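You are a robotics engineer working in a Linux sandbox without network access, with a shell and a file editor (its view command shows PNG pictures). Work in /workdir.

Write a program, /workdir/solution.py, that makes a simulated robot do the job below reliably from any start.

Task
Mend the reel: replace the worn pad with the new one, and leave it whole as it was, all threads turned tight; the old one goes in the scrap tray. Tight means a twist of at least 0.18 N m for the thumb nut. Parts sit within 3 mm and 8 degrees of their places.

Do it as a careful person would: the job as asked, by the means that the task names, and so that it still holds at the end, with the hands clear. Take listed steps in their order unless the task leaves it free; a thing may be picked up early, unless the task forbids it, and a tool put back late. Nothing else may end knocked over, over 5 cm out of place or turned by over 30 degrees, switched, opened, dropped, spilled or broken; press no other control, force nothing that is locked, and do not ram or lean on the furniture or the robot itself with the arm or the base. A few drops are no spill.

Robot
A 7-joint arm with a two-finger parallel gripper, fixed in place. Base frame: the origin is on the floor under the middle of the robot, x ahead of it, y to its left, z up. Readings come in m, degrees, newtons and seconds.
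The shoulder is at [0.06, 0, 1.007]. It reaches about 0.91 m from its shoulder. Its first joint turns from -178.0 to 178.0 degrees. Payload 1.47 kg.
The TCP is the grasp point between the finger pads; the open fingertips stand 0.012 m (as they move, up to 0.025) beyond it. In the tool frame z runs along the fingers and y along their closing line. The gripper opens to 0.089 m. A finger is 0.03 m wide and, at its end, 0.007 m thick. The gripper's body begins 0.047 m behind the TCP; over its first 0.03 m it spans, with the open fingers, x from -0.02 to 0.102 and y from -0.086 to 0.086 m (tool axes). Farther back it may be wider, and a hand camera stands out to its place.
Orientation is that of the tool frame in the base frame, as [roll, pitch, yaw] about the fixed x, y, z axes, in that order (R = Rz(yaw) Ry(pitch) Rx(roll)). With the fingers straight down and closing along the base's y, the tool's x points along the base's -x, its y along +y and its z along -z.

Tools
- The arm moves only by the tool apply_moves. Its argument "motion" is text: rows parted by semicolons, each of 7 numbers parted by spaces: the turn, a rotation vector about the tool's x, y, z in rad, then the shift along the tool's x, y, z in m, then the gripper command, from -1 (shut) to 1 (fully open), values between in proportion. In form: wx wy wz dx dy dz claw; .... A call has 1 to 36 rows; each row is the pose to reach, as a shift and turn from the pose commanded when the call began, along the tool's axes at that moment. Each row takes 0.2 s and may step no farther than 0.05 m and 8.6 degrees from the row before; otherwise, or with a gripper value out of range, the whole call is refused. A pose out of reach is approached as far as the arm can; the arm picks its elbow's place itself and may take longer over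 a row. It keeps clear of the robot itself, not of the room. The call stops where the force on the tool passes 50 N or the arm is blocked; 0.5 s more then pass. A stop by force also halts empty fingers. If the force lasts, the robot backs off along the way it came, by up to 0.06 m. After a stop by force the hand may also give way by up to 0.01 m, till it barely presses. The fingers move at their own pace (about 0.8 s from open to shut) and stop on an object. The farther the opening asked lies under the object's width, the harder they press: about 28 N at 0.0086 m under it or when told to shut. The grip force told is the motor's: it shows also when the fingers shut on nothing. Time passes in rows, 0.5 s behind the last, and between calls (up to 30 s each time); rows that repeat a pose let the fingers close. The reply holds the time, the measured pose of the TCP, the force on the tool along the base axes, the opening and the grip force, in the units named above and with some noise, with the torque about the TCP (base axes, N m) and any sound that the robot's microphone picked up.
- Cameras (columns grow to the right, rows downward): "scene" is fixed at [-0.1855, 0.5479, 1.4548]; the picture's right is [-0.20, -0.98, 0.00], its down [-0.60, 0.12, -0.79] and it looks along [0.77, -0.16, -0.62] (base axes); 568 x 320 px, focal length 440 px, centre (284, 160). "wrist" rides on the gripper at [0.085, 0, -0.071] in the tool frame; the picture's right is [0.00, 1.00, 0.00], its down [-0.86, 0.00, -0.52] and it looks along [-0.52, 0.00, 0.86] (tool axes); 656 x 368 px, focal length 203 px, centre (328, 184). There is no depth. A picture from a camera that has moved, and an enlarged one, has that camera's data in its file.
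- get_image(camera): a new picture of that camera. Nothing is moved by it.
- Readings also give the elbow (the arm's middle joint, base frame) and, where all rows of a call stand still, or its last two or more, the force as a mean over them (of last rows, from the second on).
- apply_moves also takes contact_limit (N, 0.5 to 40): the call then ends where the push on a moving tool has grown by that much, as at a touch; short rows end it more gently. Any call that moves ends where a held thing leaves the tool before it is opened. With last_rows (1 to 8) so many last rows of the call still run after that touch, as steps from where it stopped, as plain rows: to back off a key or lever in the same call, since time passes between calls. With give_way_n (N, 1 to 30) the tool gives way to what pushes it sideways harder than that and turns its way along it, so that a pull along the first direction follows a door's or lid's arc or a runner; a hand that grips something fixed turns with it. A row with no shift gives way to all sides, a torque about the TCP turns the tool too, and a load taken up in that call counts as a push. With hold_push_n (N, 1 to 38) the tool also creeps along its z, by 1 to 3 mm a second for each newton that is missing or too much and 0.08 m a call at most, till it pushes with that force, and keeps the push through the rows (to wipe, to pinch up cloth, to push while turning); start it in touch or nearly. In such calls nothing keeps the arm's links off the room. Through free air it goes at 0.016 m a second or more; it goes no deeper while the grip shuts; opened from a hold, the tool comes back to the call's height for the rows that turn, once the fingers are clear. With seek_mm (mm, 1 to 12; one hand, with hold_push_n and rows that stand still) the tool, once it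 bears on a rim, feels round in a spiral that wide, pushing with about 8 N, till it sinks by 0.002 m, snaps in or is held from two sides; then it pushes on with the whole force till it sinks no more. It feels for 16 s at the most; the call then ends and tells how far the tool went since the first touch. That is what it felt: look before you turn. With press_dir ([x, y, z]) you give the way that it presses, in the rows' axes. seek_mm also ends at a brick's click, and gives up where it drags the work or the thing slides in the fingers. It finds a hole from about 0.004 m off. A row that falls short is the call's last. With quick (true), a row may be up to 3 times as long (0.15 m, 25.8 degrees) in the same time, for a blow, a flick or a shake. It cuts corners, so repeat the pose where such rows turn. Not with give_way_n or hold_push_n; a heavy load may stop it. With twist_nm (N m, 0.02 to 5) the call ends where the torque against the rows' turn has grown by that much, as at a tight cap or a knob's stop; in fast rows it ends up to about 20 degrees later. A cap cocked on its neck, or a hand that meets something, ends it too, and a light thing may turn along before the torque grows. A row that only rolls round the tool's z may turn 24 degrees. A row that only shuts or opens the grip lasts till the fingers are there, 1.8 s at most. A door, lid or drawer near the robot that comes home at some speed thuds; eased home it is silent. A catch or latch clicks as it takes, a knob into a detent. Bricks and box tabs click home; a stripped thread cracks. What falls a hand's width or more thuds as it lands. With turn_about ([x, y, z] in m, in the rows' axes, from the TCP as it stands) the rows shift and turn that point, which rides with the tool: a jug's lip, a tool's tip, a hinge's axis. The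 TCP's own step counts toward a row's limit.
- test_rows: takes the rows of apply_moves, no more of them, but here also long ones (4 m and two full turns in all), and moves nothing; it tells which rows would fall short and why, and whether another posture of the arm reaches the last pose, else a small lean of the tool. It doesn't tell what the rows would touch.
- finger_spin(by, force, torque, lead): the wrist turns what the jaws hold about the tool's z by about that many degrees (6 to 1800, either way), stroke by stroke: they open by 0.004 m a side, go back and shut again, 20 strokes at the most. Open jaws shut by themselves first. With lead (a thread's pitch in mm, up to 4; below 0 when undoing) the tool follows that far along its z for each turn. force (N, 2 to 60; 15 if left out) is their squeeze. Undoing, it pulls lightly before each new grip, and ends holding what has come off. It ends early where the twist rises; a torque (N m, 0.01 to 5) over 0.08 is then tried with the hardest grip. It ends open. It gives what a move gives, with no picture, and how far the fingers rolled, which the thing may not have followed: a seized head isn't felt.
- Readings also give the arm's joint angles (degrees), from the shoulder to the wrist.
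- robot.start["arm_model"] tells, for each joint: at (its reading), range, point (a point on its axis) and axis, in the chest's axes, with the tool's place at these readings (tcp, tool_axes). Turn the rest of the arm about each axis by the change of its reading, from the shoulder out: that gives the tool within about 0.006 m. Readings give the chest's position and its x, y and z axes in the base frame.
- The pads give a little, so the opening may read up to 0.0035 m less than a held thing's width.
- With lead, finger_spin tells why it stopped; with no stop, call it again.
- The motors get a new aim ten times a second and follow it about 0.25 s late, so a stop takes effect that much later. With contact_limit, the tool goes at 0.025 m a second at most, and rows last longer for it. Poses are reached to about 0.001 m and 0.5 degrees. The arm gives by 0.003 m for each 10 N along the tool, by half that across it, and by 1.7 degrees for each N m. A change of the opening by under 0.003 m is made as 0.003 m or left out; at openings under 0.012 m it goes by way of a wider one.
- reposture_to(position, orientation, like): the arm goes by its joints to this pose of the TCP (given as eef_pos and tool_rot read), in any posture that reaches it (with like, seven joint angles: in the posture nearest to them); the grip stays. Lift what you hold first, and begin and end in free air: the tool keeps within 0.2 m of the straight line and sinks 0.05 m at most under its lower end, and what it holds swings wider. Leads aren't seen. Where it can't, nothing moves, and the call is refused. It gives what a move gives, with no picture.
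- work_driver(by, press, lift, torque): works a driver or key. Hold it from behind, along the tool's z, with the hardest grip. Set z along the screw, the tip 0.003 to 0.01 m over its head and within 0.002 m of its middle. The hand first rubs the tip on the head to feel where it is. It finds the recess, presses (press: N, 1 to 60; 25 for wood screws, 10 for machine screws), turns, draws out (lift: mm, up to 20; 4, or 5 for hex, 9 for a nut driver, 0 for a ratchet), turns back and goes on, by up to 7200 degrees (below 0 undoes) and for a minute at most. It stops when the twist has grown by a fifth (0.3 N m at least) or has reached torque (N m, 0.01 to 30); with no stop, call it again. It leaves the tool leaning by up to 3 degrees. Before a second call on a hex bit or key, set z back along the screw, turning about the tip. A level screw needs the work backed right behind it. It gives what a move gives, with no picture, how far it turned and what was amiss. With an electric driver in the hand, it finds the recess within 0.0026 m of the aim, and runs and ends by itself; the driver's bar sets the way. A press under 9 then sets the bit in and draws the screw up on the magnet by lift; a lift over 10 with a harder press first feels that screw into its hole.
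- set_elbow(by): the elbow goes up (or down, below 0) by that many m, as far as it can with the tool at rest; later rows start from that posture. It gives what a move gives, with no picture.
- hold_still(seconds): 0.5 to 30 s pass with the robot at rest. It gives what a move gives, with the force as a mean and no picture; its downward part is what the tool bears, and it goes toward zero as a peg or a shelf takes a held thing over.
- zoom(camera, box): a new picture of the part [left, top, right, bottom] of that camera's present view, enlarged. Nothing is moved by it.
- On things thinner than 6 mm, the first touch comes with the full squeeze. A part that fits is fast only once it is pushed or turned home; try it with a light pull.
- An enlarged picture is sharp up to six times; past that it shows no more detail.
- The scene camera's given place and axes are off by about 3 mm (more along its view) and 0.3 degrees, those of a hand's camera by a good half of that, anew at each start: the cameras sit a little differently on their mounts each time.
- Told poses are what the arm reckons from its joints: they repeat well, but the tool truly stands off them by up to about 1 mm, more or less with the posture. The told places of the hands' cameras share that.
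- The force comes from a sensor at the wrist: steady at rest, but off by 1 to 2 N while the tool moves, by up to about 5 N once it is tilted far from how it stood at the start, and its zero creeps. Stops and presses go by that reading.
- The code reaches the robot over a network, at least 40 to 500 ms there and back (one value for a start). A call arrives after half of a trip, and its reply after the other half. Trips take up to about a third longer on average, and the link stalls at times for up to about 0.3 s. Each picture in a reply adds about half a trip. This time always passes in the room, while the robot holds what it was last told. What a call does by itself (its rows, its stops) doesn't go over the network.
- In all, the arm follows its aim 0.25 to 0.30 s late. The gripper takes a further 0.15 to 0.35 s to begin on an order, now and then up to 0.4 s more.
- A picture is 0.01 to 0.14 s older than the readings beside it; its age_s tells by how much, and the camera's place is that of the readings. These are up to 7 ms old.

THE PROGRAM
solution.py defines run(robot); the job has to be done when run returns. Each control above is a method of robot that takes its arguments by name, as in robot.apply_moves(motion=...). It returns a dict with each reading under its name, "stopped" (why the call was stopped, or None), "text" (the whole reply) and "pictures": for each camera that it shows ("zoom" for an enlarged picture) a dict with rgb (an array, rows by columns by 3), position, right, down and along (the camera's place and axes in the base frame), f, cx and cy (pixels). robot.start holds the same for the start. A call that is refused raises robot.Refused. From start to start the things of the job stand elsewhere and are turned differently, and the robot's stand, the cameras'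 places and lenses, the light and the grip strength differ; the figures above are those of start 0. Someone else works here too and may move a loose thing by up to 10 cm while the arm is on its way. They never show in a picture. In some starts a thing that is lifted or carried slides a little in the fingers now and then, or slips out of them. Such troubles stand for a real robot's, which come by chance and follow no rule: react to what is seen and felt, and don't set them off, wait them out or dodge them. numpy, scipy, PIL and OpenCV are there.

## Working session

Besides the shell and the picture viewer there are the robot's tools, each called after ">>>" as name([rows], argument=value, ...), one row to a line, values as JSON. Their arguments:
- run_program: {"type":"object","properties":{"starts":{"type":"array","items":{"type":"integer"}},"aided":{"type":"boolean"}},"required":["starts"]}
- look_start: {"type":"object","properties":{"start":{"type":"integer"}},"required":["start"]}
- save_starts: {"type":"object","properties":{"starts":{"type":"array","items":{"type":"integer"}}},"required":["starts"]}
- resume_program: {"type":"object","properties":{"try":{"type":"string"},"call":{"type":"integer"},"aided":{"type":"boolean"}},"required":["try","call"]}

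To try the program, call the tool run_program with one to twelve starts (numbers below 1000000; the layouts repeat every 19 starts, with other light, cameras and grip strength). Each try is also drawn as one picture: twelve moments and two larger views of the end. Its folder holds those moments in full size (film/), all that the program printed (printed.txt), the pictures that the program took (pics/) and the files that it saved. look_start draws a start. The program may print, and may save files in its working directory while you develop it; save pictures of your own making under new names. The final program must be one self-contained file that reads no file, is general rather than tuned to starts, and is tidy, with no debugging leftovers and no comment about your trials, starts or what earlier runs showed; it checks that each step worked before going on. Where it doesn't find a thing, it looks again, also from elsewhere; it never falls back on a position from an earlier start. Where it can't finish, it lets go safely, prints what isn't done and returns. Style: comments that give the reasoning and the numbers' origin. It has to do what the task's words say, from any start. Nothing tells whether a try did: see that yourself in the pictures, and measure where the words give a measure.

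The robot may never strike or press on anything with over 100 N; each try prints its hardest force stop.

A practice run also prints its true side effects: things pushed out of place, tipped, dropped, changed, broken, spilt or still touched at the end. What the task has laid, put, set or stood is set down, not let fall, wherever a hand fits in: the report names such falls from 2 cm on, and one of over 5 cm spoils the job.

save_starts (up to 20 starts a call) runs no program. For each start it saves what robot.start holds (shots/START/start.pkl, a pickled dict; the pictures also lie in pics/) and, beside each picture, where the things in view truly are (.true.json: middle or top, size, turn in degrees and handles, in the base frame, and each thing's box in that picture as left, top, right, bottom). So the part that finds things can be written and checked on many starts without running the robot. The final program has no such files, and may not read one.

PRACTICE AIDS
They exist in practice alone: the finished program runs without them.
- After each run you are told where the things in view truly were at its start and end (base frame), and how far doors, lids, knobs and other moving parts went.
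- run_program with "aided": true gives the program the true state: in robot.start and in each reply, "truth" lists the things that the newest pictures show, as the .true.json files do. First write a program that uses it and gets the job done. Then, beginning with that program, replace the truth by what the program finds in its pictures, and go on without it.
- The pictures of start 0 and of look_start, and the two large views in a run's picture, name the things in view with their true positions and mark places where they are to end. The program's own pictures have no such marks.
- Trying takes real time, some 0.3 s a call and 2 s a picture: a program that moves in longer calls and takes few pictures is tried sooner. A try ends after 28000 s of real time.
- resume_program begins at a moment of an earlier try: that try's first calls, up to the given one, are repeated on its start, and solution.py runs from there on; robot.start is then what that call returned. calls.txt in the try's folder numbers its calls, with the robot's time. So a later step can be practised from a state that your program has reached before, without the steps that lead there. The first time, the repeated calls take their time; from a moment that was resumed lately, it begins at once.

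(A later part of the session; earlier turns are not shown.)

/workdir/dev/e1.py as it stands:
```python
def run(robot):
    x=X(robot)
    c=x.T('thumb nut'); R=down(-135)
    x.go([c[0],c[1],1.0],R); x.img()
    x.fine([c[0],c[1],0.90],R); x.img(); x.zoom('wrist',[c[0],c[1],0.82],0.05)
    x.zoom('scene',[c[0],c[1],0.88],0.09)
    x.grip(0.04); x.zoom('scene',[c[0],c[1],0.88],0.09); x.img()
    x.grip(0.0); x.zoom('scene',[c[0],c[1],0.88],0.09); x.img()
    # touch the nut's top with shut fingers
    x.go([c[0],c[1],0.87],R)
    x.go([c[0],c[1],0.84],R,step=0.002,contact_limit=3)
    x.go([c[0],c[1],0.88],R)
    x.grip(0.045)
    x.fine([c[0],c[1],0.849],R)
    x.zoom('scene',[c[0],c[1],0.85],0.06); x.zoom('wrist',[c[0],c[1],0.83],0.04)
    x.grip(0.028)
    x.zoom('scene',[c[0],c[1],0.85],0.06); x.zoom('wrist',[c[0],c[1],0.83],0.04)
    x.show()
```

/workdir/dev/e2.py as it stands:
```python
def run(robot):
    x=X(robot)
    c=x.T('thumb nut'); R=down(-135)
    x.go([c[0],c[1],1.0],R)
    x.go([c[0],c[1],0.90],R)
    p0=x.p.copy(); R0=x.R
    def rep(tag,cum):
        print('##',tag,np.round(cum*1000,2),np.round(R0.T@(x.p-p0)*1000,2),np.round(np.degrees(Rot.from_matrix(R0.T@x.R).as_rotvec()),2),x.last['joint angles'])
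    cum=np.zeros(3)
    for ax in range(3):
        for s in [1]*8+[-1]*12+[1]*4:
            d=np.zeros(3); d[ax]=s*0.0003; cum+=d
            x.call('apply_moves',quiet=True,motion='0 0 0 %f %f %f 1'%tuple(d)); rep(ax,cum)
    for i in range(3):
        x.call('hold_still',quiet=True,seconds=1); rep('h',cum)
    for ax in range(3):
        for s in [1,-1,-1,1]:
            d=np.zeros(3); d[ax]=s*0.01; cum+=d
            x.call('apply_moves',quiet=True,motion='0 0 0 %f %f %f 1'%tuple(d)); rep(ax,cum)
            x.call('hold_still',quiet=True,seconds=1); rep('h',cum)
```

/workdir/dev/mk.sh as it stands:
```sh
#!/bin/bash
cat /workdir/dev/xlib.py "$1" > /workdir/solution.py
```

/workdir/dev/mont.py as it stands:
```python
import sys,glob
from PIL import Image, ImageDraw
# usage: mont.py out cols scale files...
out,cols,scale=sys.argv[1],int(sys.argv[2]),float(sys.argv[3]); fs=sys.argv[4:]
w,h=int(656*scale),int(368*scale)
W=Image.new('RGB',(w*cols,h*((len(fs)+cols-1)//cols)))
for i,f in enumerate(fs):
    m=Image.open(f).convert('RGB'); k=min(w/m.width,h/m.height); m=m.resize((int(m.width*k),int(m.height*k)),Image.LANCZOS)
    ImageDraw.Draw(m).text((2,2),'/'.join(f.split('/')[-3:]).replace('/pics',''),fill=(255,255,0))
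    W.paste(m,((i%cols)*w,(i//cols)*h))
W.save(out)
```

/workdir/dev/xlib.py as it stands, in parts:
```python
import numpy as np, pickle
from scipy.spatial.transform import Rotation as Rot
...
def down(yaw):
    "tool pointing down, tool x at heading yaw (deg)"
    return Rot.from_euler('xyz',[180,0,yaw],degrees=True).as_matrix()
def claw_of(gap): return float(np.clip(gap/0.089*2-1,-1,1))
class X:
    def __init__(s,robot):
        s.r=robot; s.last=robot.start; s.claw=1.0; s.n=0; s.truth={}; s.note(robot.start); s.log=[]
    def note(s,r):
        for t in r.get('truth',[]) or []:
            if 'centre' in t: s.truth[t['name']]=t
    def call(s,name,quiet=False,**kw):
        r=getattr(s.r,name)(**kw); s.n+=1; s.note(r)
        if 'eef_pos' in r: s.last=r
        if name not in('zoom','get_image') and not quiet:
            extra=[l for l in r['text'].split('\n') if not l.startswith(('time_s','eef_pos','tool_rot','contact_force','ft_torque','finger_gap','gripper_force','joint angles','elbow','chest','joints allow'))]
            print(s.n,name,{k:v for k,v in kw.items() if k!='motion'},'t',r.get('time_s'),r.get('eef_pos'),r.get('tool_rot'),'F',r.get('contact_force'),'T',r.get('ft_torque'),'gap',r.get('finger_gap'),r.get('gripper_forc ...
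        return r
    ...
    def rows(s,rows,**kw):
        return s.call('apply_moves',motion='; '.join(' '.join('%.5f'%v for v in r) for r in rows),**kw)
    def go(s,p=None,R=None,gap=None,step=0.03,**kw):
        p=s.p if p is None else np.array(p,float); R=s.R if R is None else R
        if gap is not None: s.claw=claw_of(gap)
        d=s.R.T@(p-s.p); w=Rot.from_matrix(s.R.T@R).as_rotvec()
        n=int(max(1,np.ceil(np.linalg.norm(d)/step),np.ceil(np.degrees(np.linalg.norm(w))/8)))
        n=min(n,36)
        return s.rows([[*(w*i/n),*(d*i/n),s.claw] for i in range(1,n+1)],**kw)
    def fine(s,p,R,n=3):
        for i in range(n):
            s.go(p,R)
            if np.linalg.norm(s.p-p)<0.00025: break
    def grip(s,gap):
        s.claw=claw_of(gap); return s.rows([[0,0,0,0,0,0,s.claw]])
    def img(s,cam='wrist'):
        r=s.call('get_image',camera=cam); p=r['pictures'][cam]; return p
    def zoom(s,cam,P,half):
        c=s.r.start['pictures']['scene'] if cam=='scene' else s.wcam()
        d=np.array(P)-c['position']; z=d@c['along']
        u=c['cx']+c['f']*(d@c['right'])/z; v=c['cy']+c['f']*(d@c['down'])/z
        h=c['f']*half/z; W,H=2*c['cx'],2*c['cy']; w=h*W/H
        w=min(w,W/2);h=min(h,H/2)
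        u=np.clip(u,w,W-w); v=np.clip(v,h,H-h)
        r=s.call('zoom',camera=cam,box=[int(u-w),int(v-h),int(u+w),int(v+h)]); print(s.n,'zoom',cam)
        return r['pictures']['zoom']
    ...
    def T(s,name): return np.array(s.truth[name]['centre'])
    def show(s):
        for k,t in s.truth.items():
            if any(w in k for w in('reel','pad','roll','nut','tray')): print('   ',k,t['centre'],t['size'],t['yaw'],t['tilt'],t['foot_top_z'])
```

```bash
cd /workdir; python3 - <<'EOF'
s=open('dev/xlib.py').read()
a=s.index("    def go(s"); b=s.index("    def grip(s")
s=s[:a]+'''    def go(s,p=None,R=None,gap=None,step=0.03,**kw):
        p=s.cp if p is None else np.array(p,float); R=s.cR if R is None else R
        if gap is not None: s.claw=claw_of(gap)
        d=s.cR.T@(p-s.cp); w=Rot.from_matrix(s.cR.T@R).as_rotvec()
        n=int(max(1,np.ceil(np.linalg.norm(d)/step),np.ceil(np.degrees(np.linalg.norm(w))/8)))
        n=min(n,36)
        r=s.rows([[*(w*i/n),*(d*i/n),s.claw] for i in range(1,n+1)],**kw)
        s.cR=R
        if r['stopped'] or 'hold_push_n' in kw or 'give_way_n' in kw: s.cp=s.p
        else: s.cp=p+0.3*(s.p-p)
        return r
    def sync(s): s.cp=s.p; s.cR=s.R
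    def fine(s,p,R): s.go(p,R)
    def spin(s,**kw):
        r=s.call('finger_spin',**kw); s.sync(); return r
'''+s[b:]
s=s.replace("s.log=[]","s.log=[]; s.sync()")
open('dev/xlib.py','w').write(s)
EOF
cat > dev/e3.py <<'EOF'
def run(robot):
    x=X(robot)
    c=x.T('thumb nut'); R=down(150)
    x.go([c[0],c[1],1.0],R)
    x.go([c[0],c[1],0.89],R,gap=0.045)
    x.go([c[0],c[1],0.850],R)
    x.grip(0.028)
    x.spin(by=-90,force=30,lead=-1.25,torque=1.0)
    x.zoom('scene',[c[0],c[1],0.85],0.06); x.show()
    for i in range(3):
        x.spin(by=-360,force=15,lead=-1.25)
        x.zoom('wrist',[c[0],c[1],0.83],0.04); x.show()
EOF
dev/mk.sh dev/e3.py
```

```text
(no output)
```

>>> run_program(starts=[0], aided=true)

```text
start 0: the program ran to its end; ended at 128 s after 12 calls; force stops 0; side effects: none; picture: runs/006_start0/film.png
truly, at the start (base frame, m): reel base middle [0.443, 0.56, 0.789], turned -80.0 degrees; new pad middle [0.553, 0.438, 0.744], turned 175.0 degrees; white reel flange middle [0.443, 0.56, 0.79], turned -80.0 degrees; satin ribbon roll middle [0.443, 0.56, 0.795], turned -80.0 degrees; blue reel flange middle [0.443, 0.56, 0.816], turned -80.0 degrees; thumb nut middle [0.443, 0.56, 0.831], turned -80.0 degrees; scrap tray top [0.602, 0.305, 0.744], turned -30.0 degrees; flower center middle [0.633, 0.039, 0.748], turned -135.0 degrees; scrap tray middle [0.602, 0.305, 0.75], turned -30.0 degrees; leaf pair middle [0.689, 0.089, 0.744], turned -70.0 degrees
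truly, at the end (base frame, m): reel base middle [0.443, 0.56, 0.789], turned -80.0 degrees; new pad middle [0.553, 0.438, 0.744], turned 175.0 degrees; white reel flange middle [0.443, 0.56, 0.79], turned -80.0 degrees; satin ribbon roll middle [0.443, 0.56, 0.795], turned -80.0 degrees; blue reel flange middle [0.443, 0.56, 0.816], turned -80.0 degrees; thumb nut middle [0.443, 0.56, 0.835], turned -9.0 degrees; scrap tray top [0.602, 0.305, 0.744], turned -30.0 degrees; leaflet middle [0.607, 0.695, 0.873], turned -45.0 degrees; scrap tray middle [0.602, 0.305, 0.75], turned -30.0 degrees
pin {'by': -360, 'force': 15, 'lead': -1.25} t 58.3 [0.4434, 0.5601, 0.8519] [180.0, 0.0, -179.9] F [0.0, -0.3, 0.0] T [0.06, -0.02, -0.01] gap 0.0443 0.0 stop: None ['mean force: [-0.14, -0.27, -0.09]', 'fingers rolled: -360.0', 'strokes: 3']
8 zoom wrist
    reel base [0.443, 0.56, 0.789] [0.15, 0.12, 0.098] -80.0 0 [0.74, 0.838]
    new pad [0.553, 0.438, 0.744] [0.048, 0.048, 0.009] 175.0 0 [0.74, 0.749]
    white reel flange [0.443, 0.56, 0.79] [0.084, 0.084, 0.022] -80.0 0 [0.779, 0.801]
    satin ribbon roll [0.443, 0.56, 0.795] [0.056, 0.056, 0.025] -80.0 0 [0.783, 0.808]
    blue reel flange [0.443, 0.56, 0.816] [0.084, 0.084, 0.016] -80.0 0 [0.808, 0.824]
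    thumb nut [0.443, 0.56, 0.833] [0.03, 0.03, 0.015] -7.0 0 [0.825, 0.84]
    scrap tray [0.602, 0.305, 0.75] [0.12, 0.1, 0.02] -30.0 0 [0.74, 0.76]
9 finger_spin {'by': -360, 'force': 15, 'lead': -1.25} t 93.1 [0.4426, 0.5603, 0.8537] [-179.7, 0.2, -179.4] F [-0.2, 0.1, 0.0] T [-0.01, -0.04, -0.02] gap 0.045 0.1 stop: None ['mean force: [-0.1, 0.03, -0.05]', 'fingers rolled: -360.0', 'strokes: 3']
10 zoom wrist
    reel base [0.443, 0.56, 0.789] [0.15, 0.12, 0.098] -80.0 0 [0.74, 0.838]
    new pad [0.553, 0.438, 0.744] [0.048, 0.048, 0.009] 175.0 0 [0.74, 0.749]
    white reel flange [0.443, 0.56, 0.79] [0.084, 0.084, 0.022] -80.0 0 [0.779, 0.801]
    satin ribbon roll [0.443, 0.56, 0.795] [0.056, 0.056, 0.025] -80.0 0 [0.783, 0.808]
    blue reel flange [0.443, 0.56, 0.816] [0.084, 0.084, 0.016] -80.0 0 [0.808, 0.824]
    thumb nut [0.443, 0.56, 0.834] [0.03, 0.03, 0.015] -8.0 0 [0.827, 0.842]
    scrap tray [0.602, 0.305, 0.75] [0.12, 0.1, 0.02] -30.0 0 [0.74, 0.76]
11 finger_spin {'by': -360, 'force': 15, 'lead': -1.25} t 127.3 [0.4428, 0.5604, 0.8547] [-179.8, 0.6, -179.8] F [-0.3, -0.1, 0.0] T [0.0, -0.04, -0.02] gap 0.045 0.0 stop: None ['mean force: [-0.25, -0.17, -0.12]', 'fingers rolled: -360.0', 'strokes: 3']
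12 zoom wrist
    reel base [0.443, 0.56, 0.789] [0.15, 0.12, 0.098] -80.0 0 [0.74, 0.838]
    new pad [0.553, 0.438, 0.744] [0.048, 0.048, 0.009] 175.0 0 [0.74, 0.749]
    white reel flange [0.443, 0.56, 0.79] [0.084, 0.084, 0.022] -80.0 0 [0.779, 0.801]
    satin ribbon roll [0.443, 0.56, 0.795] [0.056, 0.056, 0.025] -80.0 0 [0.783, 0.808]
    blue reel flange [0.443, 0.56, 0.816] [0.084, 0.084, 0.016] -80.0 0 [0.808, 0.824]
    thumb nut [0.443, 0.56, 0.835] [0.03, 0.03, 0.015] -9.0 0 [0.828, 0.843]
    scrap tray [0.602, 0.305, 0.75] [0.12, 0.1, 0.02] -30.0 0 [0.74, 0.76]
```

```bash
cd /workdir; cat runs/006_start0/printed.txt | cut -c1-600;  python3 dev/mont.py m1.png 2 1 $(ls runs/006_start0/pics/*.png | tail -n +3)
```

```text
1 apply_moves {} t 3.8 [0.4438, 0.56, 1.0009] [179.8, 0.3, 149.8] F [-0.5, -0.3, 0.1] T [0.04, -0.05, 0.0] gap 0.0887 0.0 stop: None []
2 apply_moves {} t 5.3 [0.4421, 0.56, 0.8903] [179.8, -0.1, 149.8] F [-0.1, 0.1, 0.7] T [0.01, 0.0, 0.0] gap 0.045 0.1 stop: None []
3 apply_moves {} t 6.5 [0.4431, 0.56, 0.8504] [179.9, -0.1, 149.9] F [0.1, 0.0, 0.2] T [0.01, 0.01, -0.01] gap 0.045 0.1 stop: None []
4 apply_moves {} t 8.1 [0.4433, 0.5601, 0.85] [179.9, -0.1, 149.9] F [0.4, -0.1, 0.4] T [0.05, 0.04, 0.01] gap 0.0295 18.1 stop: None ['mean force: [0.4, 0.41, 0.2]']
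5 finger_spin {'by': -90, 'force': 30, 'lead': -1.25, 'torque': 1.0} t 23.8 [0.4432, 0.5603, 0.8506] [179.7, 0.1, -179.8] F [0.1, -0.2, -0.1] T [0.03, 0.01, -0.01] gap 0.045 0.2 stop: None ['mean force: [0.03, -0.02, -0.23]', 'fingers rolled: -90.0', 'strokes: 2']
6 zoom scene
    reel base [0.443, 0.56, 0.789] [0.15, 0.12, 0.098] -80.0 0 [0.74, 0.838]
    new pad [0.553, 0.438, 0.744] [0.048, 0.048, 0.009] 175.0 0 [0.74, 0.749]
    white reel flange [0.443, 0.56, 0.79] [0.084, 0.084, 0.022] -80.0 0 [0.779, 0.801]
    satin ribbon roll [0.443, 0.56, 0.795] [0.056, 0.056, 0.025] -80.0 0 [0.783, 0.808]
    blue reel flange [0.443, 0.56, 0.816] [0.084, 0.084, 0.016] -80.0 0 [0.808, 0.824]
    thumb nut [0.443, 0.56, 0.832] [0.03, 0.03, 0.015] -7.0 0 [0.824, 0.839]
    scrap tray [0.602, 0.305, 0.75] [0.12, 0.1, 0.02] -30.0 0 [0.74, 0.76]
7 finger_spin {'by': -360, 'force': 15, 'lead': -1.25} t 58.3 [0.4434, 0.5601, 0.8519] [180.0, 0.0, -179.9] F [0.0, -0.3, 0.0] T [0.06, -0.02, -0.01] gap 0.0443 0.0 stop: None ['mean force: [-0.14, -0.27, -0.09]', 'fingers rolled: -360.0', 'strokes: 3']
8 zoom wrist
    reel base [0.443, 0.56, 0.789] [0.15, 0.12, 0.098] -80.0 0 [0.74, 0.838]
    new pad [0.553, 0.438, 0.744] [0.048, 0.048, 0.009] 175.0 0 [0.74, 0.749]
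    white reel flange [0.443, 0.56, 0.79] [0.084, 0.084, 0.022] -80.0 0 [0.779, 0.801]
    satin ribbon roll [0.443, 0.56, 0.795] [0.056, 0.056, 0.025] -80.0 0 [0.783, 0.808]
    blue reel flange [0.443, 0.56, 0.816] [0.084, 0.084, 0.016] -80.0 0 [0.808, 0.824]
    thumb nut [0.443, 0.56, 0.833] [0.03, 0.03, 0.015] -7.0 0 [0.825, 0.84]
    scrap tray [0.602, 0.305, 0.75] [0.12, 0.1, 0.02] -30.0 0 [0.74, 0.76]
9 finger_spin {'by': -360, 'force': 15, 'lead': -1.25} t 93.1 [0.4426, 0.5603, 0.8537] [-179.7, 0.2, -179.4] F [-0.2, 0.1, 0.0] T [-0.01, -0.04, -0.02] gap 0.045 0.1 stop: None ['mean force: [-0.1, 0.03, -0.05]', 'fingers rolled: -360.0', 'strokes: 3']
10 zoom wrist
    reel base [0.443, 0.56, 0.789] [0.15, 0.12, 0.098] -80.0 0 [0.74, 0.838]
    new pad [0.553, 0.438, 0.744] [0.048, 0.048, 0.009] 175.0 0 [0.74, 0.749]
    white reel flange [0.443, 0.56, 0.79] [0.084, 0.084, 0.022] -80.0 0 [0.779, 0.801]
    satin ribbon roll [0.443, 0.56, 0.795] [0.056, 0.056, 0.025] -80.0 0 [0.783, 0.808]
    blue reel flange [0.443, 0.56, 0.816] [0.084, 0.084, 0.016] -80.0 0 [0.808, 0.824]
    thumb nut [0.443, 0.56, 0.834] [0.03, 0.03, 0.015] -8.0 0 [0.827, 0.842]
    scrap tray [0.602, 0.305, 0.75] [0.12, 0.1, 0.02] -30.0 0 [0.74, 0.76]
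11 finger_spin {'by': -360, 'force': 15, 'lead': -1.25} t 127.3 [0.4428, 0.5604, 0.8547] [-179.8, 0.6, -179.8] F [-0.3, -0.1, 0.0] T [0.0, -0.04, -0.02] gap 0.045 0.0 stop: None ['mean force: [-0.25, -0.17, -0.12]', 'fingers rolled: -360.0', 'strokes: 3']
12 zoom wrist
    reel base [0.443, 0.56, 0.789] [0.15, 0.12, 0.098] -80.0 0 [0.74, 0.838]
    new pad [0.553, 0.438, 0.744] [0.048, 0.048, 0.009] 175.0 0 [0.74, 0.749]
    white reel flange [0.443, 0.56, 0.79] [0.084, 0.084, 0.022] -80.0 0 [0.779, 0.801]
    satin ribbon roll [0.443, 0.56, 0.795] [0.056, 0.056, 0.025] -80.0 0 [0.783, 0.808]
    blue reel flange [0.443, 0.56, 0.816] [0.084, 0.084, 0.016] -80.0 0 [0.808, 0.824]
    thumb nut [0.443, 0.56, 0.835] [0.03, 0.03, 0.015] -9.0 0 [0.828, 0.843]
    scrap tray [0.602, 0.305, 0.75] [0.12, 0.1, 0.02] -30.0 0 [0.74, 0.76]
```

View /workdir/m1.png

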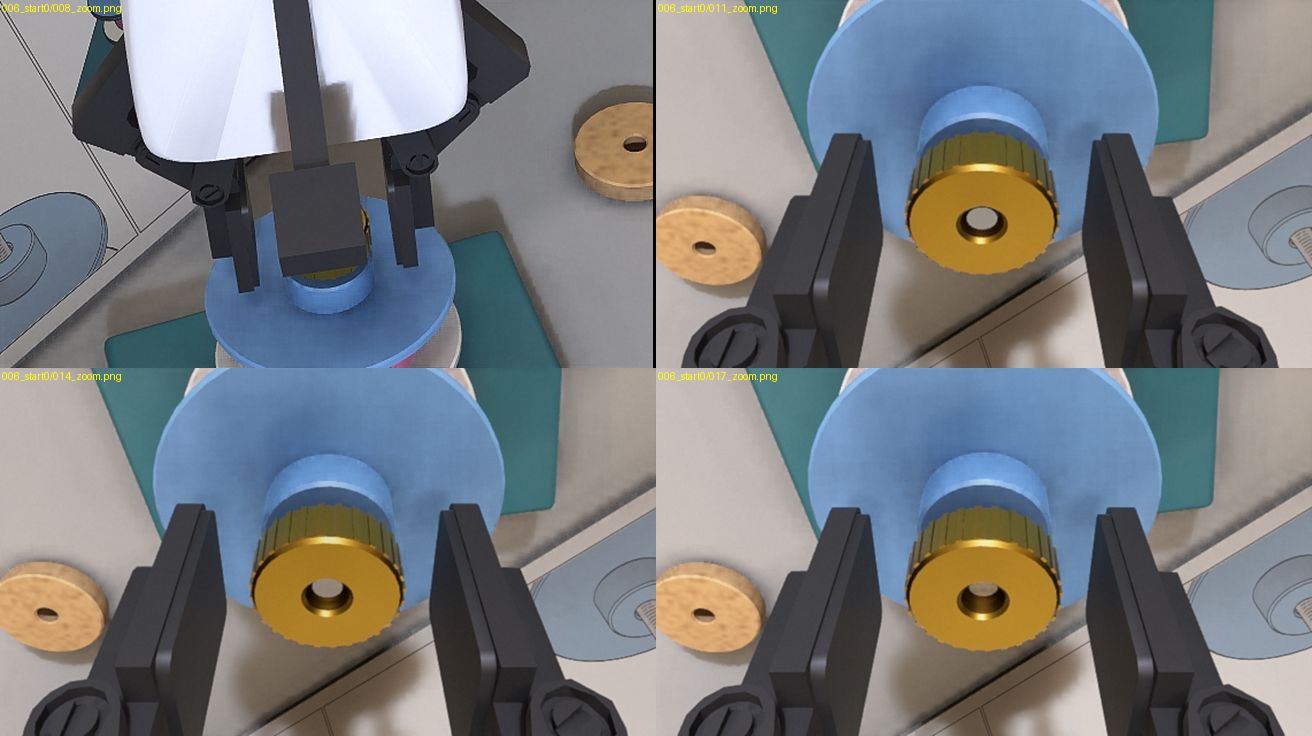

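```bash
cd /workdir; ls -l --time-style=full-iso solution.py dev/e3.py runs/006_start0/ runs/006_start0/pics | cut -c25-; ls -l --time-style=full-iso dev/e2.py runs/005_start0/printed.txt runs/004_start0/printed.txt dev/e1.py runs/003_start0/printed.txt; cat runs/006_start0/calls.txt
```

```text
  407 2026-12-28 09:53:04.379571108 +0000 dev/e3.py
 3785 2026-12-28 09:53:04.389565243 +0000 solution.py



     225 1970-01-01 00:00:00.000000000 +0000 calls.txt
    4096 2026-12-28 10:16:31.383622533 +0000 film
 1201715 1970-01-01 00:00:00.000000000 +0000 film.png
    4096 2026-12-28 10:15:25.814291568 +0000 pics
    3928 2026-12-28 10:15:25.823620136 +0000 printed.txt
    3785 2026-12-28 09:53:40.317013592 +0000 solution.py



    200 1970-01-01 00:00:00.000000000 +0000 000_scene.json
 266422 1970-01-01 00:00:00.000000000 +0000 000_scene.png
    193 1970-01-01 00:00:00.000000000 +0000 000_wrist.json
 303262 1970-01-01 00:00:00.000000000 +0000 000_wrist.png
    202 1970-01-01 00:00:00.000000000 +0000 008_zoom.json
 227618 1970-01-01 00:00:00.000000000 +0000 008_zoom.png
    194 1970-01-01 00:00:00.000000000 +0000 011_zoom.json
 288014 1970-01-01 00:00:00.000000000 +0000 011_zoom.png
    196 1970-01-01 00:00:00.000000000 +0000 014_zoom.json
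 286476 1970-01-01 00:00:00.000000000 +0000 014_zoom.png
    195 1970-01-01 00:00:00.000000000 +0000 017_zoom.json
 287393 1970-01-01 00:00:00.000000000 +0000 017_zoom.png
-rw-r--r-- 1 agent agent  756 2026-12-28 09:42:34.443548084 +0000 dev/e1.py
-rw-r--r-- 1 agent agent  909 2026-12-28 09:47:21.479558575 +0000 dev/e2.py
-rw-r--r-- 1 agent agent 3097 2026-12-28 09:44:39.911552670 +0000 runs/003_start0/printed.txt
-rw-r--r-- 1 agent agent  494 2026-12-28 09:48:02.367560069 +0000 runs/004_start0/printed.txt
-rw-r--r-- 1 agent agent 9983 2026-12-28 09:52:06.995569010 +0000 runs/005_start0/printed.txt
1 3.8 s apply_moves
2 5.3 s apply_moves
3 6.5 s apply_moves
4 8.1 s apply_moves
5 23.8 s finger_spin
6 24.0 s zoom
7 58.3 s finger_spin
8 58.5 s zoom
9 93.1 s finger_spin
10 93.3 s zoom
11 127.3 s finger_spin
12 127.5 s zoom
```

```bash
cd /workdir; python3 - <<'EOF'
s=open('dev/xlib.py').read()
s=s.replace("import numpy as np, pickle","import numpy as np, pickle, time")
s=s.replace("        r=getattr(s.r,name)(**kw); s.n+=1; s.note(r)","        t0=time.time(); r=getattr(s.r,name)(**kw); s.n+=1; s.note(r); s.dt=time.time()-t0")
s=s.replace("print(s.n,name,{","print(s.n,'[%.1fs]'%s.dt,name,{").replace("print(s.n,'zoom',cam)","print(s.n,'[%.1fs]'%s.dt,'zoom',cam)")
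s=s.replace("'stop:',r['stopped'],extra)","'j7',r['joint angles'][6],'stop:',r['stopped'],[e for e in extra if e!=r['stopped']])")
s=s.replace("    def sync(s)","""    def roll(s,deg,dz=0,step=23.9,**kw):
        n=int(np.ceil(abs(deg)/step)); a=np.radians(deg)
        r=s.rows([[0,0,a*i/n,0,0,dz*i/n,s.claw] for i in range(1,n+1)],**kw)
        if r['stopped']: s.sync()
        else:
            s.cp=s.cp+s.cR@[0,0,dz]; s.cR=s.cR@Rot.from_rotvec([0,0,a]).as_matrix()
        return r
    def sync(s)""")
open('dev/xlib.py','w').write(s)
EOF
cat > dev/e4.py <<'EOF'
def run(robot):
    print('wall',time.time())
    x=X(robot)
    c=x.T('thumb nut'); R=down(180)
    x.go([c[0],c[1],0.95],R,step=0.045,gap=0.04)
    x.roll(160-x.last['joint angles'][6])
    x.go([c[0],c[1],0.850])
    x.grip(0.0)
    try:
        x.roll(-16,step=4)
        x.roll(-304,dz=-0.0011)
        x.grip(0.038)
        try: x.roll(320,step=60,quick=True)
        except robot.Refused as e:
            print(e); x.roll(320)
        x.call('hold_still',seconds=0.5)
    except robot.Refused as e: print(e)
    x.zoom('wrist',[c[0],c[1],0.83],0.04); x.show()
    print('wall',time.time())
EOF
dev/mk.sh dev/e4.py
```

```text
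(no output)
```

>>> run_program(starts=[1,2,3], aided=true)

```text
start 1: the program ran to its end; ended at 20 s after 11 calls; force stops 0; side effects: none; picture: runs/007_start1/film.png
truly, at the start (base frame, m): reel base middle [0.404, 0.517, 0.789], turned -19.0 degrees; new pad middle [0.47, 0.274, 0.744], turned 122.0 degrees; white reel flange middle [0.404, 0.517, 0.79], turned -19.0 degrees; satin ribbon roll middle [0.404, 0.517, 0.795], turned -19.0 degrees; blue reel flange middle [0.404, 0.517, 0.816], turned -19.0 degrees; thumb nut middle [0.404, 0.517, 0.831], turned -19.0 degrees; scrap tray top [0.552, 0.365, 0.744], turned 147.0 degrees; green serger cone middle [0.071, 0.665, 0.787], turned -135.0 degrees; cone holder middle [-0.028, 0.721, 0.76], turned -135.0 degrees; thread mast middle [0.191, 0.785, 0.835], turned -135.0 degrees; yellow serger cone middle [0.056, 0.792, 0.787], turned -135.0 degrees; mast block middle [0.191, 0.785, 0.76], turned -45.0 degrees
truly, at the end (base frame, m): reel base middle [0.404, 0.517, 0.789], turned -19.0 degrees; new pad middle [0.47, 0.274, 0.744], turned 122.0 degrees; white reel flange middle [0.404, 0.517, 0.79], turned -19.0 degrees; satin ribbon roll middle [0.404, 0.517, 0.795], turned -19.0 degrees; blue reel flange middle [0.404, 0.517, 0.816], turned -19.0 degrees; thumb nut middle [0.404, 0.517, 0.832], turned -78.0 degrees; scrap tray top [0.552, 0.365, 0.744], turned 147.0 degrees; scrap tray middle [0.552, 0.365, 0.75], turned 147.0 degrees; leaflet middle [0.637, 0.677, 0.873], turned -29.0 degrees; thread mast middle [0.191, 0.785, 0.835], turned -135.0 degrees; mast block middle [0.191, 0.785, 0.76], turned -45.0 degrees; green serger cone middle [0.071, 0.665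, 0.787], turned -135.0 degrees; yellow serger cone middle [0.056, 0.792, 0.787], turned -135.0 degrees
wall 1798453122.819392
1 [11.2s] apply_moves {} t 3.3 [0.4029, 0.518, 0.9504] [-179.9, 0.0, -180.0] F [0.1, 0.5, -0.2] T [-0.07, 0.01, 0.0] gap 0.0396 0.1 j7 -127.2 stop: None []
2 [12.3s] apply_moves {} t 7.3 [0.4038, 0.5176, 0.9499] [-179.7, 0.1, -107.3] F [0.6, -0.1, 0.1] T [0.01, 0.09, 0.0] gap 0.0396 0.1 j7 142.7 stop: None []
3 [5.1s] apply_moves {} t 8.7 [0.4036, 0.5172, 0.8495] [-179.9, -0.1, -107.2] F [-0.2, -0.1, 0.1] T [0.03, -0.04, 0.01] gap 0.0396 0.0 j7 139.7 stop: None []
4 [11.3s] apply_moves {} t 10.0 [0.4047, 0.5164, 0.8493] [-179.8, -0.1, -107.3] F [2.4, -0.1, 0.0] T [-0.04, -0.01, 0.01] gap 0.03 27.6 j7 139.7 stop: None ['mean force: [0.93, 0.04, -0.02]']
5 [20.3s] apply_moves {} t 11.4 [0.4048, 0.5164, 0.8491] [-179.9, -0.3, -91.2] F [2.1, -1.4, -0.1] T [-0.03, -0.1, 0.04] gap 0.0285 28.1 j7 124.4 stop: None []
6 [47.2s] apply_moves {} t 14.6 [0.4047, 0.5165, 0.8497] [180.0, -0.1, -146.9] F [1.6, -0.7, 0.1] T [-0.04, -0.05, -0.01] gap 0.0278 28.1 j7 -157.1 stop: None []
7 [9.1s] apply_moves {} t 15.8 [0.4045, 0.5173, 0.8512] [179.9, 0.0, -147.3] F [-0.1, -0.3, -0.1] T [0.04, -0.02, 0.0] gap 0.0381 0.1 j7 -156.8 stop: None ['mean force: [0.43, -0.33, -0.62]']
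row 1 steps farther than a row can; nothing moved
8 [11.1s] apply_moves {} t 19.2 [0.4044, 0.5165, 0.8508] [-179.9, 0.1, -107.4] F [0.3, 0.2, -0.2] T [-0.03, 0.04, 0.0] gap 0.0381 0.1 j7 139.2 stop: None []
9 [3.5s] hold_still {'seconds': 0.5} t 20.3 [0.4039, 0.5165, 0.851] [-180.0, 0.1, -107.2] F [0.2, -0.1, -0.4] T [0.02, 0.02, 0.0] gap 0.0381 0.0 j7 139.0 stop: None ['mean force: [0.32, -0.08, -0.39]']
10 [2.1s] zoom wrist
    reel base [0.404, 0.517, 0.789] [0.15, 0.12, 0.098] -19.0 0 [0.74, 0.838]
    new pad [0.47, 0.274, 0.744] [0.048, 0.048, 0.009] 122.0 0 [0.74, 0.749]
    white reel flange [0.404, 0.517, 0.79] [0.084, 0.084, 0.022] -19.0 0 [0.779, 0.801]
    satin ribbon roll [0.404, 0.517, 0.795] [0.056, 0.056, 0.025] -19.0 0 [0.783, 0.808]
    blue reel flange [0.404, 0.517, 0.816] [0.084, 0.084, 0.016] -19.0 0 [0.808, 0.824]
    thumb nut [0.404, 0.517, 0.832] [0.03, 0.03, 0.015] -78.0 0 [0.825, 0.84]
    scrap tray [0.552, 0.365, 0.75] [0.12, 0.1, 0.02] 147.0 0 [0.74, 0.76]
wall 1798453256.346271

start 2: the program ran to its end; ended at 19 s after 11 calls; force stops 0; side effects: none; picture: runs/007_start2/film.png
truly, at the start (base frame, m): reel base middle [0.436, 0.534, 0.789], turned -52.0 degrees; new pad middle [0.243, 0.553, 0.744], turned 88.0 degrees; white reel flange middle [0.436, 0.534, 0.79], turned -52.0 degrees; satin ribbon roll middle [0.436, 0.534, 0.795], turned -52.0 degrees; blue reel flange middle [0.436, 0.534, 0.816], turned -52.0 degrees; thumb nut middle [0.436, 0.534, 0.831], turned -52.0 degrees; scrap tray top [0.444, 0.283, 0.744], turned 116.0 degrees; scrap tray middle [0.444, 0.283, 0.75], turned 116.0 degrees
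truly, at the end (base frame, m): reel base middle [0.436, 0.534, 0.789], turned -52.0 degrees; new pad middle [0.243, 0.553, 0.744], turned 88.0 degrees; white reel flange middle [0.436, 0.534, 0.79], turned -52.0 degrees; satin ribbon roll middle [0.436, 0.534, 0.795], turned -52.0 degrees; blue reel flange middle [0.436, 0.534, 0.816], turned -52.0 degrees; thumb nut middle [0.436, 0.534, 0.832], turned -93.0 degrees; scrap tray top [0.444, 0.283, 0.744], turned 116.0 degrees; leaflet middle [0.506, 0.76, 0.873], turned -40.0 degrees; scrap tray middle [0.444, 0.283, 0.75], turned 116.0 degrees; pink blossom middle [0.658, 0.262, 0.744], turned -135.0 degrees; leaf pair middle [0.583, 0.195, 0.744], turned -70.0 degrees; flower center middle [0.527, 0.145, 0.748], turned -135.0 degrees
wall 1798453124.1844895
1 [5.5s] apply_moves {} t 1.6 [0.4364, 0.5341, 0.9515] [-180.0, -0.2, 179.9] F [0.0, -0.3, 0.8] T [0.05, 0.01, -0.01] gap 0.0403 0.1 j7 -125.5 stop: None []
2 [9.5s] apply_moves {} t 4.7 [0.4356, 0.5345, 0.95] [-179.8, 0.1, -105.6] F [-0.3, 0.3, -0.2] T [-0.04, -0.04, 0.0] gap 0.0403 0.1 j7 145.1 stop: None []
3 [4.9s] apply_moves {} t 6.2 [0.436, 0.5345, 0.8501] [-179.8, 0.1, -105.3] F [-0.2, 0.1, 0.3] T [-0.02, -0.02, 0.0] gap 0.0403 0.0 j7 141.6 stop: None []
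4 [13.9s] apply_moves {} t 7.7 [0.4358, 0.5338, 0.8493] [-179.8, 0.1, -105.3] F [0.2, 0.1, 0.1] T [-0.02, 0.03, -0.01] gap 0.0296 28.2 j7 141.6 stop: None ['mean force: [0.23, 0.06, 0.03]']
5 [28.6s] apply_moves {} t 9.2 [0.4359, 0.5338, 0.8494] [-179.8, 0.1, -89.7] F [0.3, 0.0, 0.2] T [-0.03, 0.02, -0.13] gap 0.0296 27.9 j7 126.9 stop: None []
6 [64.6s] apply_moves {} t 12.4 [0.4358, 0.5344, 0.851] [180.0, 0.0, -145.6] F [0.2, 0.0, 0.0] T [0.01, 0.02, -0.02] gap 0.0296 28.0 j7 -155.8 stop: None []
7 [12.1s] apply_moves {} t 13.7 [0.4357, 0.5344, 0.851] [180.0, 0.0, -145.5] F [0.2, -0.1, 0.1] T [0.03, 0.03, 0.0] gap 0.0384 0.1 j7 -155.8 stop: None ['mean force: [0.12, -0.11, -0.02]']
row 1 steps farther than a row can; nothing moved
8 [9.3s] apply_moves {} t 17.4 [0.4363, 0.5342, 0.8506] [-180.0, 0.3, -105.5] F [1.2, 0.2, 0.2] T [-0.03, 0.18, 0.0] gap 0.0384 0.0 j7 141.3 stop: None []
9 [2.9s] hold_still {'seconds': 0.5} t 18.5 [0.4362, 0.534, 0.8502] [180.0, 0.2, -105.2] F [0.0, -0.1, 0.2] T [0.02, 0.0, 0.0] gap 0.0384 0.1 j7 141.1 stop: None ['mean force: [-0.04, -0.09, 0.22]']
10 [1.8s] zoom wrist
    reel base [0.436, 0.534, 0.789] [0.15, 0.12, 0.098] -52.0 0 [0.74, 0.838]
    new pad [0.243, 0.553, 0.744] [0.048, 0.048, 0.009] 88.0 0 [0.74, 0.749]
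    white reel flange [0.436, 0.534, 0.79] [0.084, 0.084, 0.022] -52.0 0 [0.779, 0.801]
    satin ribbon roll [0.436, 0.534, 0.795] [0.056, 0.056, 0.025] -52.0 0 [0.783, 0.808]
    blue reel flange [0.436, 0.534, 0.816] [0.084, 0.084, 0.016] -52.0 0 [0.808, 0.824]
    thumb nut [0.436, 0.534, 0.832] [0.03, 0.03, 0.015] -93.0 0 [0.825, 0.84]
    scrap tray [0.444, 0.283, 0.75] [0.12, 0.1, 0.02] 116.0 0 [0.74, 0.76]
wall 1798453277.92946

start 3: the program ran to its end; ended at 23 s after 11 calls; force stops 0; side effects: none; picture: runs/007_start3/film.png
truly, at the start (base frame, m): reel base middle [0.337, 0.45, 0.789], turned -46.0 degrees; new pad middle [0.413, 0.326, 0.744], turned -116.0 degrees; white reel flange middle [0.337, 0.45, 0.79], turned -46.0 degrees; satin ribbon roll middle [0.337, 0.45, 0.795], turned -46.0 degrees; blue reel flange middle [0.337, 0.45, 0.816], turned -46.0 degrees; thumb nut middle [0.337, 0.45, 0.831], turned -46.0 degrees; scrap tray top [0.485, 0.228, 0.744], turned -28.0 degrees; green serger cone middle [-0.035, 0.629, 0.787], turned -135.0 degrees; thread mast middle [0.085, 0.75, 0.835], turned -135.0 degrees
truly, at the end (base frame, m): reel base middle [0.337, 0.45, 0.789], turned -46.0 degrees; new pad middle [0.413, 0.326, 0.744], turned -116.0 degrees; white reel flange middle [0.337, 0.45, 0.79], turned -46.0 degrees; satin ribbon roll middle [0.337, 0.45, 0.795], turned -46.0 degrees; blue reel flange middle [0.337, 0.45, 0.816], turned -46.0 degrees; thumb nut middle [0.337, 0.45, 0.832], turned -85.0 degrees; scrap tray top [0.485, 0.228, 0.744], turned -28.0 degrees; leaflet middle [0.535, 0.533, 0.873], turned -40.0 degrees; scrap tray middle [0.485, 0.228, 0.75], turned -28.0 degrees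; thread mast middle [0.085, 0.75, 0.835], turned -135.0 degrees; mast block middle [0.085, 0.75, 0.76], turned -45.0 degrees; green serger cone middle [-0.035, 0.629, 0.787], turned -135.0 degrees
wall 1798453122.2035007
1 [8.4s] apply_moves {} t 2.7 [0.337, 0.45, 0.95] [180.0, 0.0, 179.8] F [-0.1, 0.4, 0.1] T [-0.07, -0.02, -0.01] gap 0.0396 0.1 j7 -125.9 stop: None []
2 [10.0s] apply_moves {} t 5.9 [0.3371, 0.4495, 0.9502] [-180.0, 0.2, -106.0] F [0.4, 0.3, -0.2] T [-0.05, 0.04, -0.01] gap 0.0396 0.1 j7 148.0 stop: None []
3 [5.4s] apply_moves {} t 7.4 [0.3369, 0.4494, 0.8496] [180.0, 0.1, -105.8] F [0.1, 0.2, 0.2] T [-0.03, 0.0, 0.0] gap 0.0396 0.1 j7 142.5 stop: None []
4 [13.3s] apply_moves {} t 8.8 [0.3367, 0.4498, 0.8497] [-180.0, 0.1, -105.9] F [0.4, 0.5, 0.3] T [-0.03, 0.0, -0.06] gap 0.0288 27.9 j7 142.6 stop: None ['mean force: [0.21, 0.33, 0.1]']
5 [31.2s] apply_moves {} t 10.5 [0.3367, 0.4498, 0.8497] [180.0, 0.1, -90.2] F [-0.1, 0.3, 0.1] T [-0.03, 0.01, -0.16] gap 0.0288 28.0 j7 127.8 stop: None []
6 [77.0s] apply_moves {} t 14.7 [0.3367, 0.4498, 0.8507] [179.9, 0.1, -145.9] F [0.1, 0.0, -0.2] T [0.0, -0.02, 0.03] gap 0.0288 28.0 j7 -157.0 stop: None []
7 [15.9s] apply_moves {} t 16.8 [0.337, 0.4503, 0.851] [179.9, 0.1, -145.9] F [-0.1, -0.1, 0.1] T [0.02, -0.02, 0.0] gap 0.0376 0.1 j7 -157.0 stop: None ['mean force: [-0.04, 0.08, -0.43]']
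row 1 steps farther than a row can; nothing moved
8 [9.9s] apply_moves {} t 20.9 [0.3373, 0.4497, 0.8508] [-179.9, 0.2, -106.2] F [0.0, 0.1, -0.1] T [-0.02, 0.0, 0.0] gap 0.0376 0.1 j7 142.3 stop: None []
9 [4.0s] hold_still {'seconds': 0.5} t 22.1 [0.337, 0.45, 0.8507] [-180.0, 0.2, -106.0] F [-0.1, 0.3, 0.0] T [-0.04, -0.02, 0.0] gap 0.0376 0.0 j7 142.2 stop: None ['mean force: [-0.13, 0.18, -0.05]']
10 [1.5s] zoom wrist
    reel base [0.337, 0.45, 0.789] [0.15, 0.12, 0.098] -46.0 0 [0.74, 0.838]
    new pad [0.413, 0.326, 0.744] [0.048, 0.048, 0.009] -116.0 0 [0.74, 0.749]
    white reel flange [0.337, 0.45, 0.79] [0.084, 0.084, 0.022] -46.0 0 [0.779, 0.801]
    satin ribbon roll [0.337, 0.45, 0.795] [0.056, 0.056, 0.025] -46.0 0 [0.783, 0.808]
    blue reel flange [0.337, 0.45, 0.816] [0.084, 0.084, 0.016] -46.0 0 [0.808, 0.824]
    thumb nut [0.337, 0.45, 0.832] [0.03, 0.03, 0.015] -85.0 0 [0.825, 0.84]
    scrap tray [0.485, 0.228, 0.75] [0.12, 0.1, 0.02] -28.0 0 [0.74, 0.76]
wall 1798453299.5101364
```

```bash
cd /workdir; for d in $(ls -d runs/* | tail -3); do echo $d; cat $d/printed.txt | cut -c1-400; done
```

```text
runs/007_start1
wall 1798453122.819392
1 [11.2s] apply_moves {} t 3.3 [0.4029, 0.518, 0.9504] [-179.9, 0.0, -180.0] F [0.1, 0.5, -0.2] T [-0.07, 0.01, 0.0] gap 0.0396 0.1 j7 -127.2 stop: None []
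2 [12.3s] apply_moves {} t 7.3 [0.4038, 0.5176, 0.9499] [-179.7, 0.1, -107.3] F [0.6, -0.1, 0.1] T [0.01, 0.09, 0.0] gap 0.0396 0.1 j7 142.7 stop: None []
3 [5.1s] apply_moves {} t 8.7 [0.4036, 0.5172, 0.8495] [-179.9, -0.1, -107.2] F [-0.2, -0.1, 0.1] T [0.03, -0.04, 0.01] gap 0.0396 0.0 j7 139.7 stop: None []
4 [11.3s] apply_moves {} t 10.0 [0.4047, 0.5164, 0.8493] [-179.8, -0.1, -107.3] F [2.4, -0.1, 0.0] T [-0.04, -0.01, 0.01] gap 0.03 27.6 j7 139.7 stop: None ['mean force: [0.93, 0.04, -0.02]']
5 [20.3s] apply_moves {} t 11.4 [0.4048, 0.5164, 0.8491] [-179.9, -0.3, -91.2] F [2.1, -1.4, -0.1] T [-0.03, -0.1, 0.04] gap 0.0285 28.1 j7 124.4 stop: None []
6 [47.2s] apply_moves {} t 14.6 [0.4047, 0.5165, 0.8497] [180.0, -0.1, -146.9] F [1.6, -0.7, 0.1] T [-0.04, -0.05, -0.01] gap 0.0278 28.1 j7 -157.1 stop: None []
7 [9.1s] apply_moves {} t 15.8 [0.4045, 0.5173, 0.8512] [179.9, 0.0, -147.3] F [-0.1, -0.3, -0.1] T [0.04, -0.02, 0.0] gap 0.0381 0.1 j7 -156.8 stop: None ['mean force: [0.43, -0.33, -0.62]']
row 1 steps farther than a row can; nothing moved
8 [11.1s] apply_moves {} t 19.2 [0.4044, 0.5165, 0.8508] [-179.9, 0.1, -107.4] F [0.3, 0.2, -0.2] T [-0.03, 0.04, 0.0] gap 0.0381 0.1 j7 139.2 stop: None []
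9 [3.5s] hold_still {'seconds': 0.5} t 20.3 [0.4039, 0.5165, 0.851] [-180.0, 0.1, -107.2] F [0.2, -0.1, -0.4] T [0.02, 0.02, 0.0] gap 0.0381 0.0 j7 139.0 stop: None ['mean force: [0.32, -0.08, -0.39]']
10 [2.1s] zoom wrist
    reel base [0.404, 0.517, 0.789] [0.15, 0.12, 0.098] -19.0 0 [0.74, 0.838]
    new pad [0.47, 0.274, 0.744] [0.048, 0.048, 0.009] 122.0 0 [0.74, 0.749]
    white reel flange [0.404, 0.517, 0.79] [0.084, 0.084, 0.022] -19.0 0 [0.779, 0.801]
    satin ribbon roll [0.404, 0.517, 0.795] [0.056, 0.056, 0.025] -19.0 0 [0.783, 0.808]
    blue reel flange [0.404, 0.517, 0.816] [0.084, 0.084, 0.016] -19.0 0 [0.808, 0.824]
    thumb nut [0.404, 0.517, 0.832] [0.03, 0.03, 0.015] -78.0 0 [0.825, 0.84]
    scrap tray [0.552, 0.365, 0.75] [0.12, 0.1, 0.02] 147.0 0 [0.74, 0.76]
wall 1798453256.346271
runs/007_start2
wall 1798453124.1844895
1 [5.5s] apply_moves {} t 1.6 [0.4364, 0.5341, 0.9515] [-180.0, -0.2, 179.9] F [0.0, -0.3, 0.8] T [0.05, 0.01, -0.01] gap 0.0403 0.1 j7 -125.5 stop: None []
2 [9.5s] apply_moves {} t 4.7 [0.4356, 0.5345, 0.95] [-179.8, 0.1, -105.6] F [-0.3, 0.3, -0.2] T [-0.04, -0.04, 0.0] gap 0.0403 0.1 j7 145.1 stop: None []
3 [4.9s] apply_moves {} t 6.2 [0.436, 0.5345, 0.8501] [-179.8, 0.1, -105.3] F [-0.2, 0.1, 0.3] T [-0.02, -0.02, 0.0] gap 0.0403 0.0 j7 141.6 stop: None []
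4 [13.9s] apply_moves {} t 7.7 [0.4358, 0.5338, 0.8493] [-179.8, 0.1, -105.3] F [0.2, 0.1, 0.1] T [-0.02, 0.03, -0.01] gap 0.0296 28.2 j7 141.6 stop: None ['mean force: [0.23, 0.06, 0.03]']
5 [28.6s] apply_moves {} t 9.2 [0.4359, 0.5338, 0.8494] [-179.8, 0.1, -89.7] F [0.3, 0.0, 0.2] T [-0.03, 0.02, -0.13] gap 0.0296 27.9 j7 126.9 stop: None []
6 [64.6s] apply_moves {} t 12.4 [0.4358, 0.5344, 0.851] [180.0, 0.0, -145.6] F [0.2, 0.0, 0.0] T [0.01, 0.02, -0.02] gap 0.0296 28.0 j7 -155.8 stop: None []
7 [12.1s] apply_moves {} t 13.7 [0.4357, 0.5344, 0.851] [180.0, 0.0, -145.5] F [0.2, -0.1, 0.1] T [0.03, 0.03, 0.0] gap 0.0384 0.1 j7 -155.8 stop: None ['mean force: [0.12, -0.11, -0.02]']
row 1 steps farther than a row can; nothing moved
8 [9.3s] apply_moves {} t 17.4 [0.4363, 0.5342, 0.8506] [-180.0, 0.3, -105.5] F [1.2, 0.2, 0.2] T [-0.03, 0.18, 0.0] gap 0.0384 0.0 j7 141.3 stop: None []
9 [2.9s] hold_still {'seconds': 0.5} t 18.5 [0.4362, 0.534, 0.8502] [180.0, 0.2, -105.2] F [0.0, -0.1, 0.2] T [0.02, 0.0, 0.0] gap 0.0384 0.1 j7 141.1 stop: None ['mean force: [-0.04, -0.09, 0.22]']
10 [1.8s] zoom wrist
    reel base [0.436, 0.534, 0.789] [0.15, 0.12, 0.098] -52.0 0 [0.74, 0.838]
    new pad [0.243, 0.553, 0.744] [0.048, 0.048, 0.009] 88.0 0 [0.74, 0.749]
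    white reel flange [0.436, 0.534, 0.79] [0.084, 0.084, 0.022] -52.0 0 [0.779, 0.801]
    satin ribbon roll [0.436, 0.534, 0.795] [0.056, 0.056, 0.025] -52.0 0 [0.783, 0.808]
    blue reel flange [0.436, 0.534, 0.816] [0.084, 0.084, 0.016] -52.0 0 [0.808, 0.824]
    thumb nut [0.436, 0.534, 0.832] [0.03, 0.03, 0.015] -93.0 0 [0.825, 0.84]
    scrap tray [0.444, 0.283, 0.75] [0.12, 0.1, 0.02] 116.0 0 [0.74, 0.76]
wall 1798453277.92946
runs/007_start3
wall 1798453122.2035007
1 [8.4s] apply_moves {} t 2.7 [0.337, 0.45, 0.95] [180.0, 0.0, 179.8] F [-0.1, 0.4, 0.1] T [-0.07, -0.02, -0.01] gap 0.0396 0.1 j7 -125.9 stop: None []
2 [10.0s] apply_moves {} t 5.9 [0.3371, 0.4495, 0.9502] [-180.0, 0.2, -106.0] F [0.4, 0.3, -0.2] T [-0.05, 0.04, -0.01] gap 0.0396 0.1 j7 148.0 stop: None []
3 [5.4s] apply_moves {} t 7.4 [0.3369, 0.4494, 0.8496] [180.0, 0.1, -105.8] F [0.1, 0.2, 0.2] T [-0.03, 0.0, 0.0] gap 0.0396 0.1 j7 142.5 stop: None []
4 [13.3s] apply_moves {} t 8.8 [0.3367, 0.4498, 0.8497] [-180.0, 0.1, -105.9] F [0.4, 0.5, 0.3] T [-0.03, 0.0, -0.06] gap 0.0288 27.9 j7 142.6 stop: None ['mean force: [0.21, 0.33, 0.1]']
5 [31.2s] apply_moves {} t 10.5 [0.3367, 0.4498, 0.8497] [180.0, 0.1, -90.2] F [-0.1, 0.3, 0.1] T [-0.03, 0.01, -0.16] gap 0.0288 28.0 j7 127.8 stop: None []
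6 [77.0s] apply_moves {} t 14.7 [0.3367, 0.4498, 0.8507] [179.9, 0.1, -145.9] F [0.1, 0.0, -0.2] T [0.0, -0.02, 0.03] gap 0.0288 28.0 j7 -157.0 stop: None []
7 [15.9s] apply_moves {} t 16.8 [0.337, 0.4503, 0.851] [179.9, 0.1, -145.9] F [-0.1, -0.1, 0.1] T [0.02, -0.02, 0.0] gap 0.0376 0.1 j7 -157.0 stop: None ['mean force: [-0.04, 0.08, -0.43]']
row 1 steps farther than a row can; nothing moved
8 [9.9s] apply_moves {} t 20.9 [0.3373, 0.4497, 0.8508] [-179.9, 0.2, -106.2] F [0.0, 0.1, -0.1] T [-0.02, 0.0, 0.0] gap 0.0376 0.1 j7 142.3 stop: None []
9 [4.0s] hold_still {'seconds': 0.5} t 22.1 [0.337, 0.45, 0.8507] [-180.0, 0.2, -106.0] F [-0.1, 0.3, 0.0] T [-0.04, -0.02, 0.0] gap 0.0376 0.0 j7 142.2 stop: None ['mean force: [-0.13, 0.18, -0.05]']
10 [1.5s] zoom wrist
    reel base [0.337, 0.45, 0.789] [0.15, 0.12, 0.098] -46.0 0 [0.74, 0.838]
    new pad [0.413, 0.326, 0.744] [0.048, 0.048, 0.009] -116.0 0 [0.74, 0.749]
    white reel flange [0.337, 0.45, 0.79] [0.084, 0.084, 0.022] -46.0 0 [0.779, 0.801]
    satin ribbon roll [0.337, 0.45, 0.795] [0.056, 0.056, 0.025] -46.0 0 [0.783, 0.808]
    blue reel flange [0.337, 0.45, 0.816] [0.084, 0.084, 0.016] -46.0 0 [0.808, 0.824]
    thumb nut [0.337, 0.45, 0.832] [0.03, 0.03, 0.015] -85.0 0 [0.825, 0.84]
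    scrap tray [0.485, 0.228, 0.75] [0.12, 0.1, 0.02] -28.0 0 [0.74, 0.76]
wall 1798453299.5101364
```

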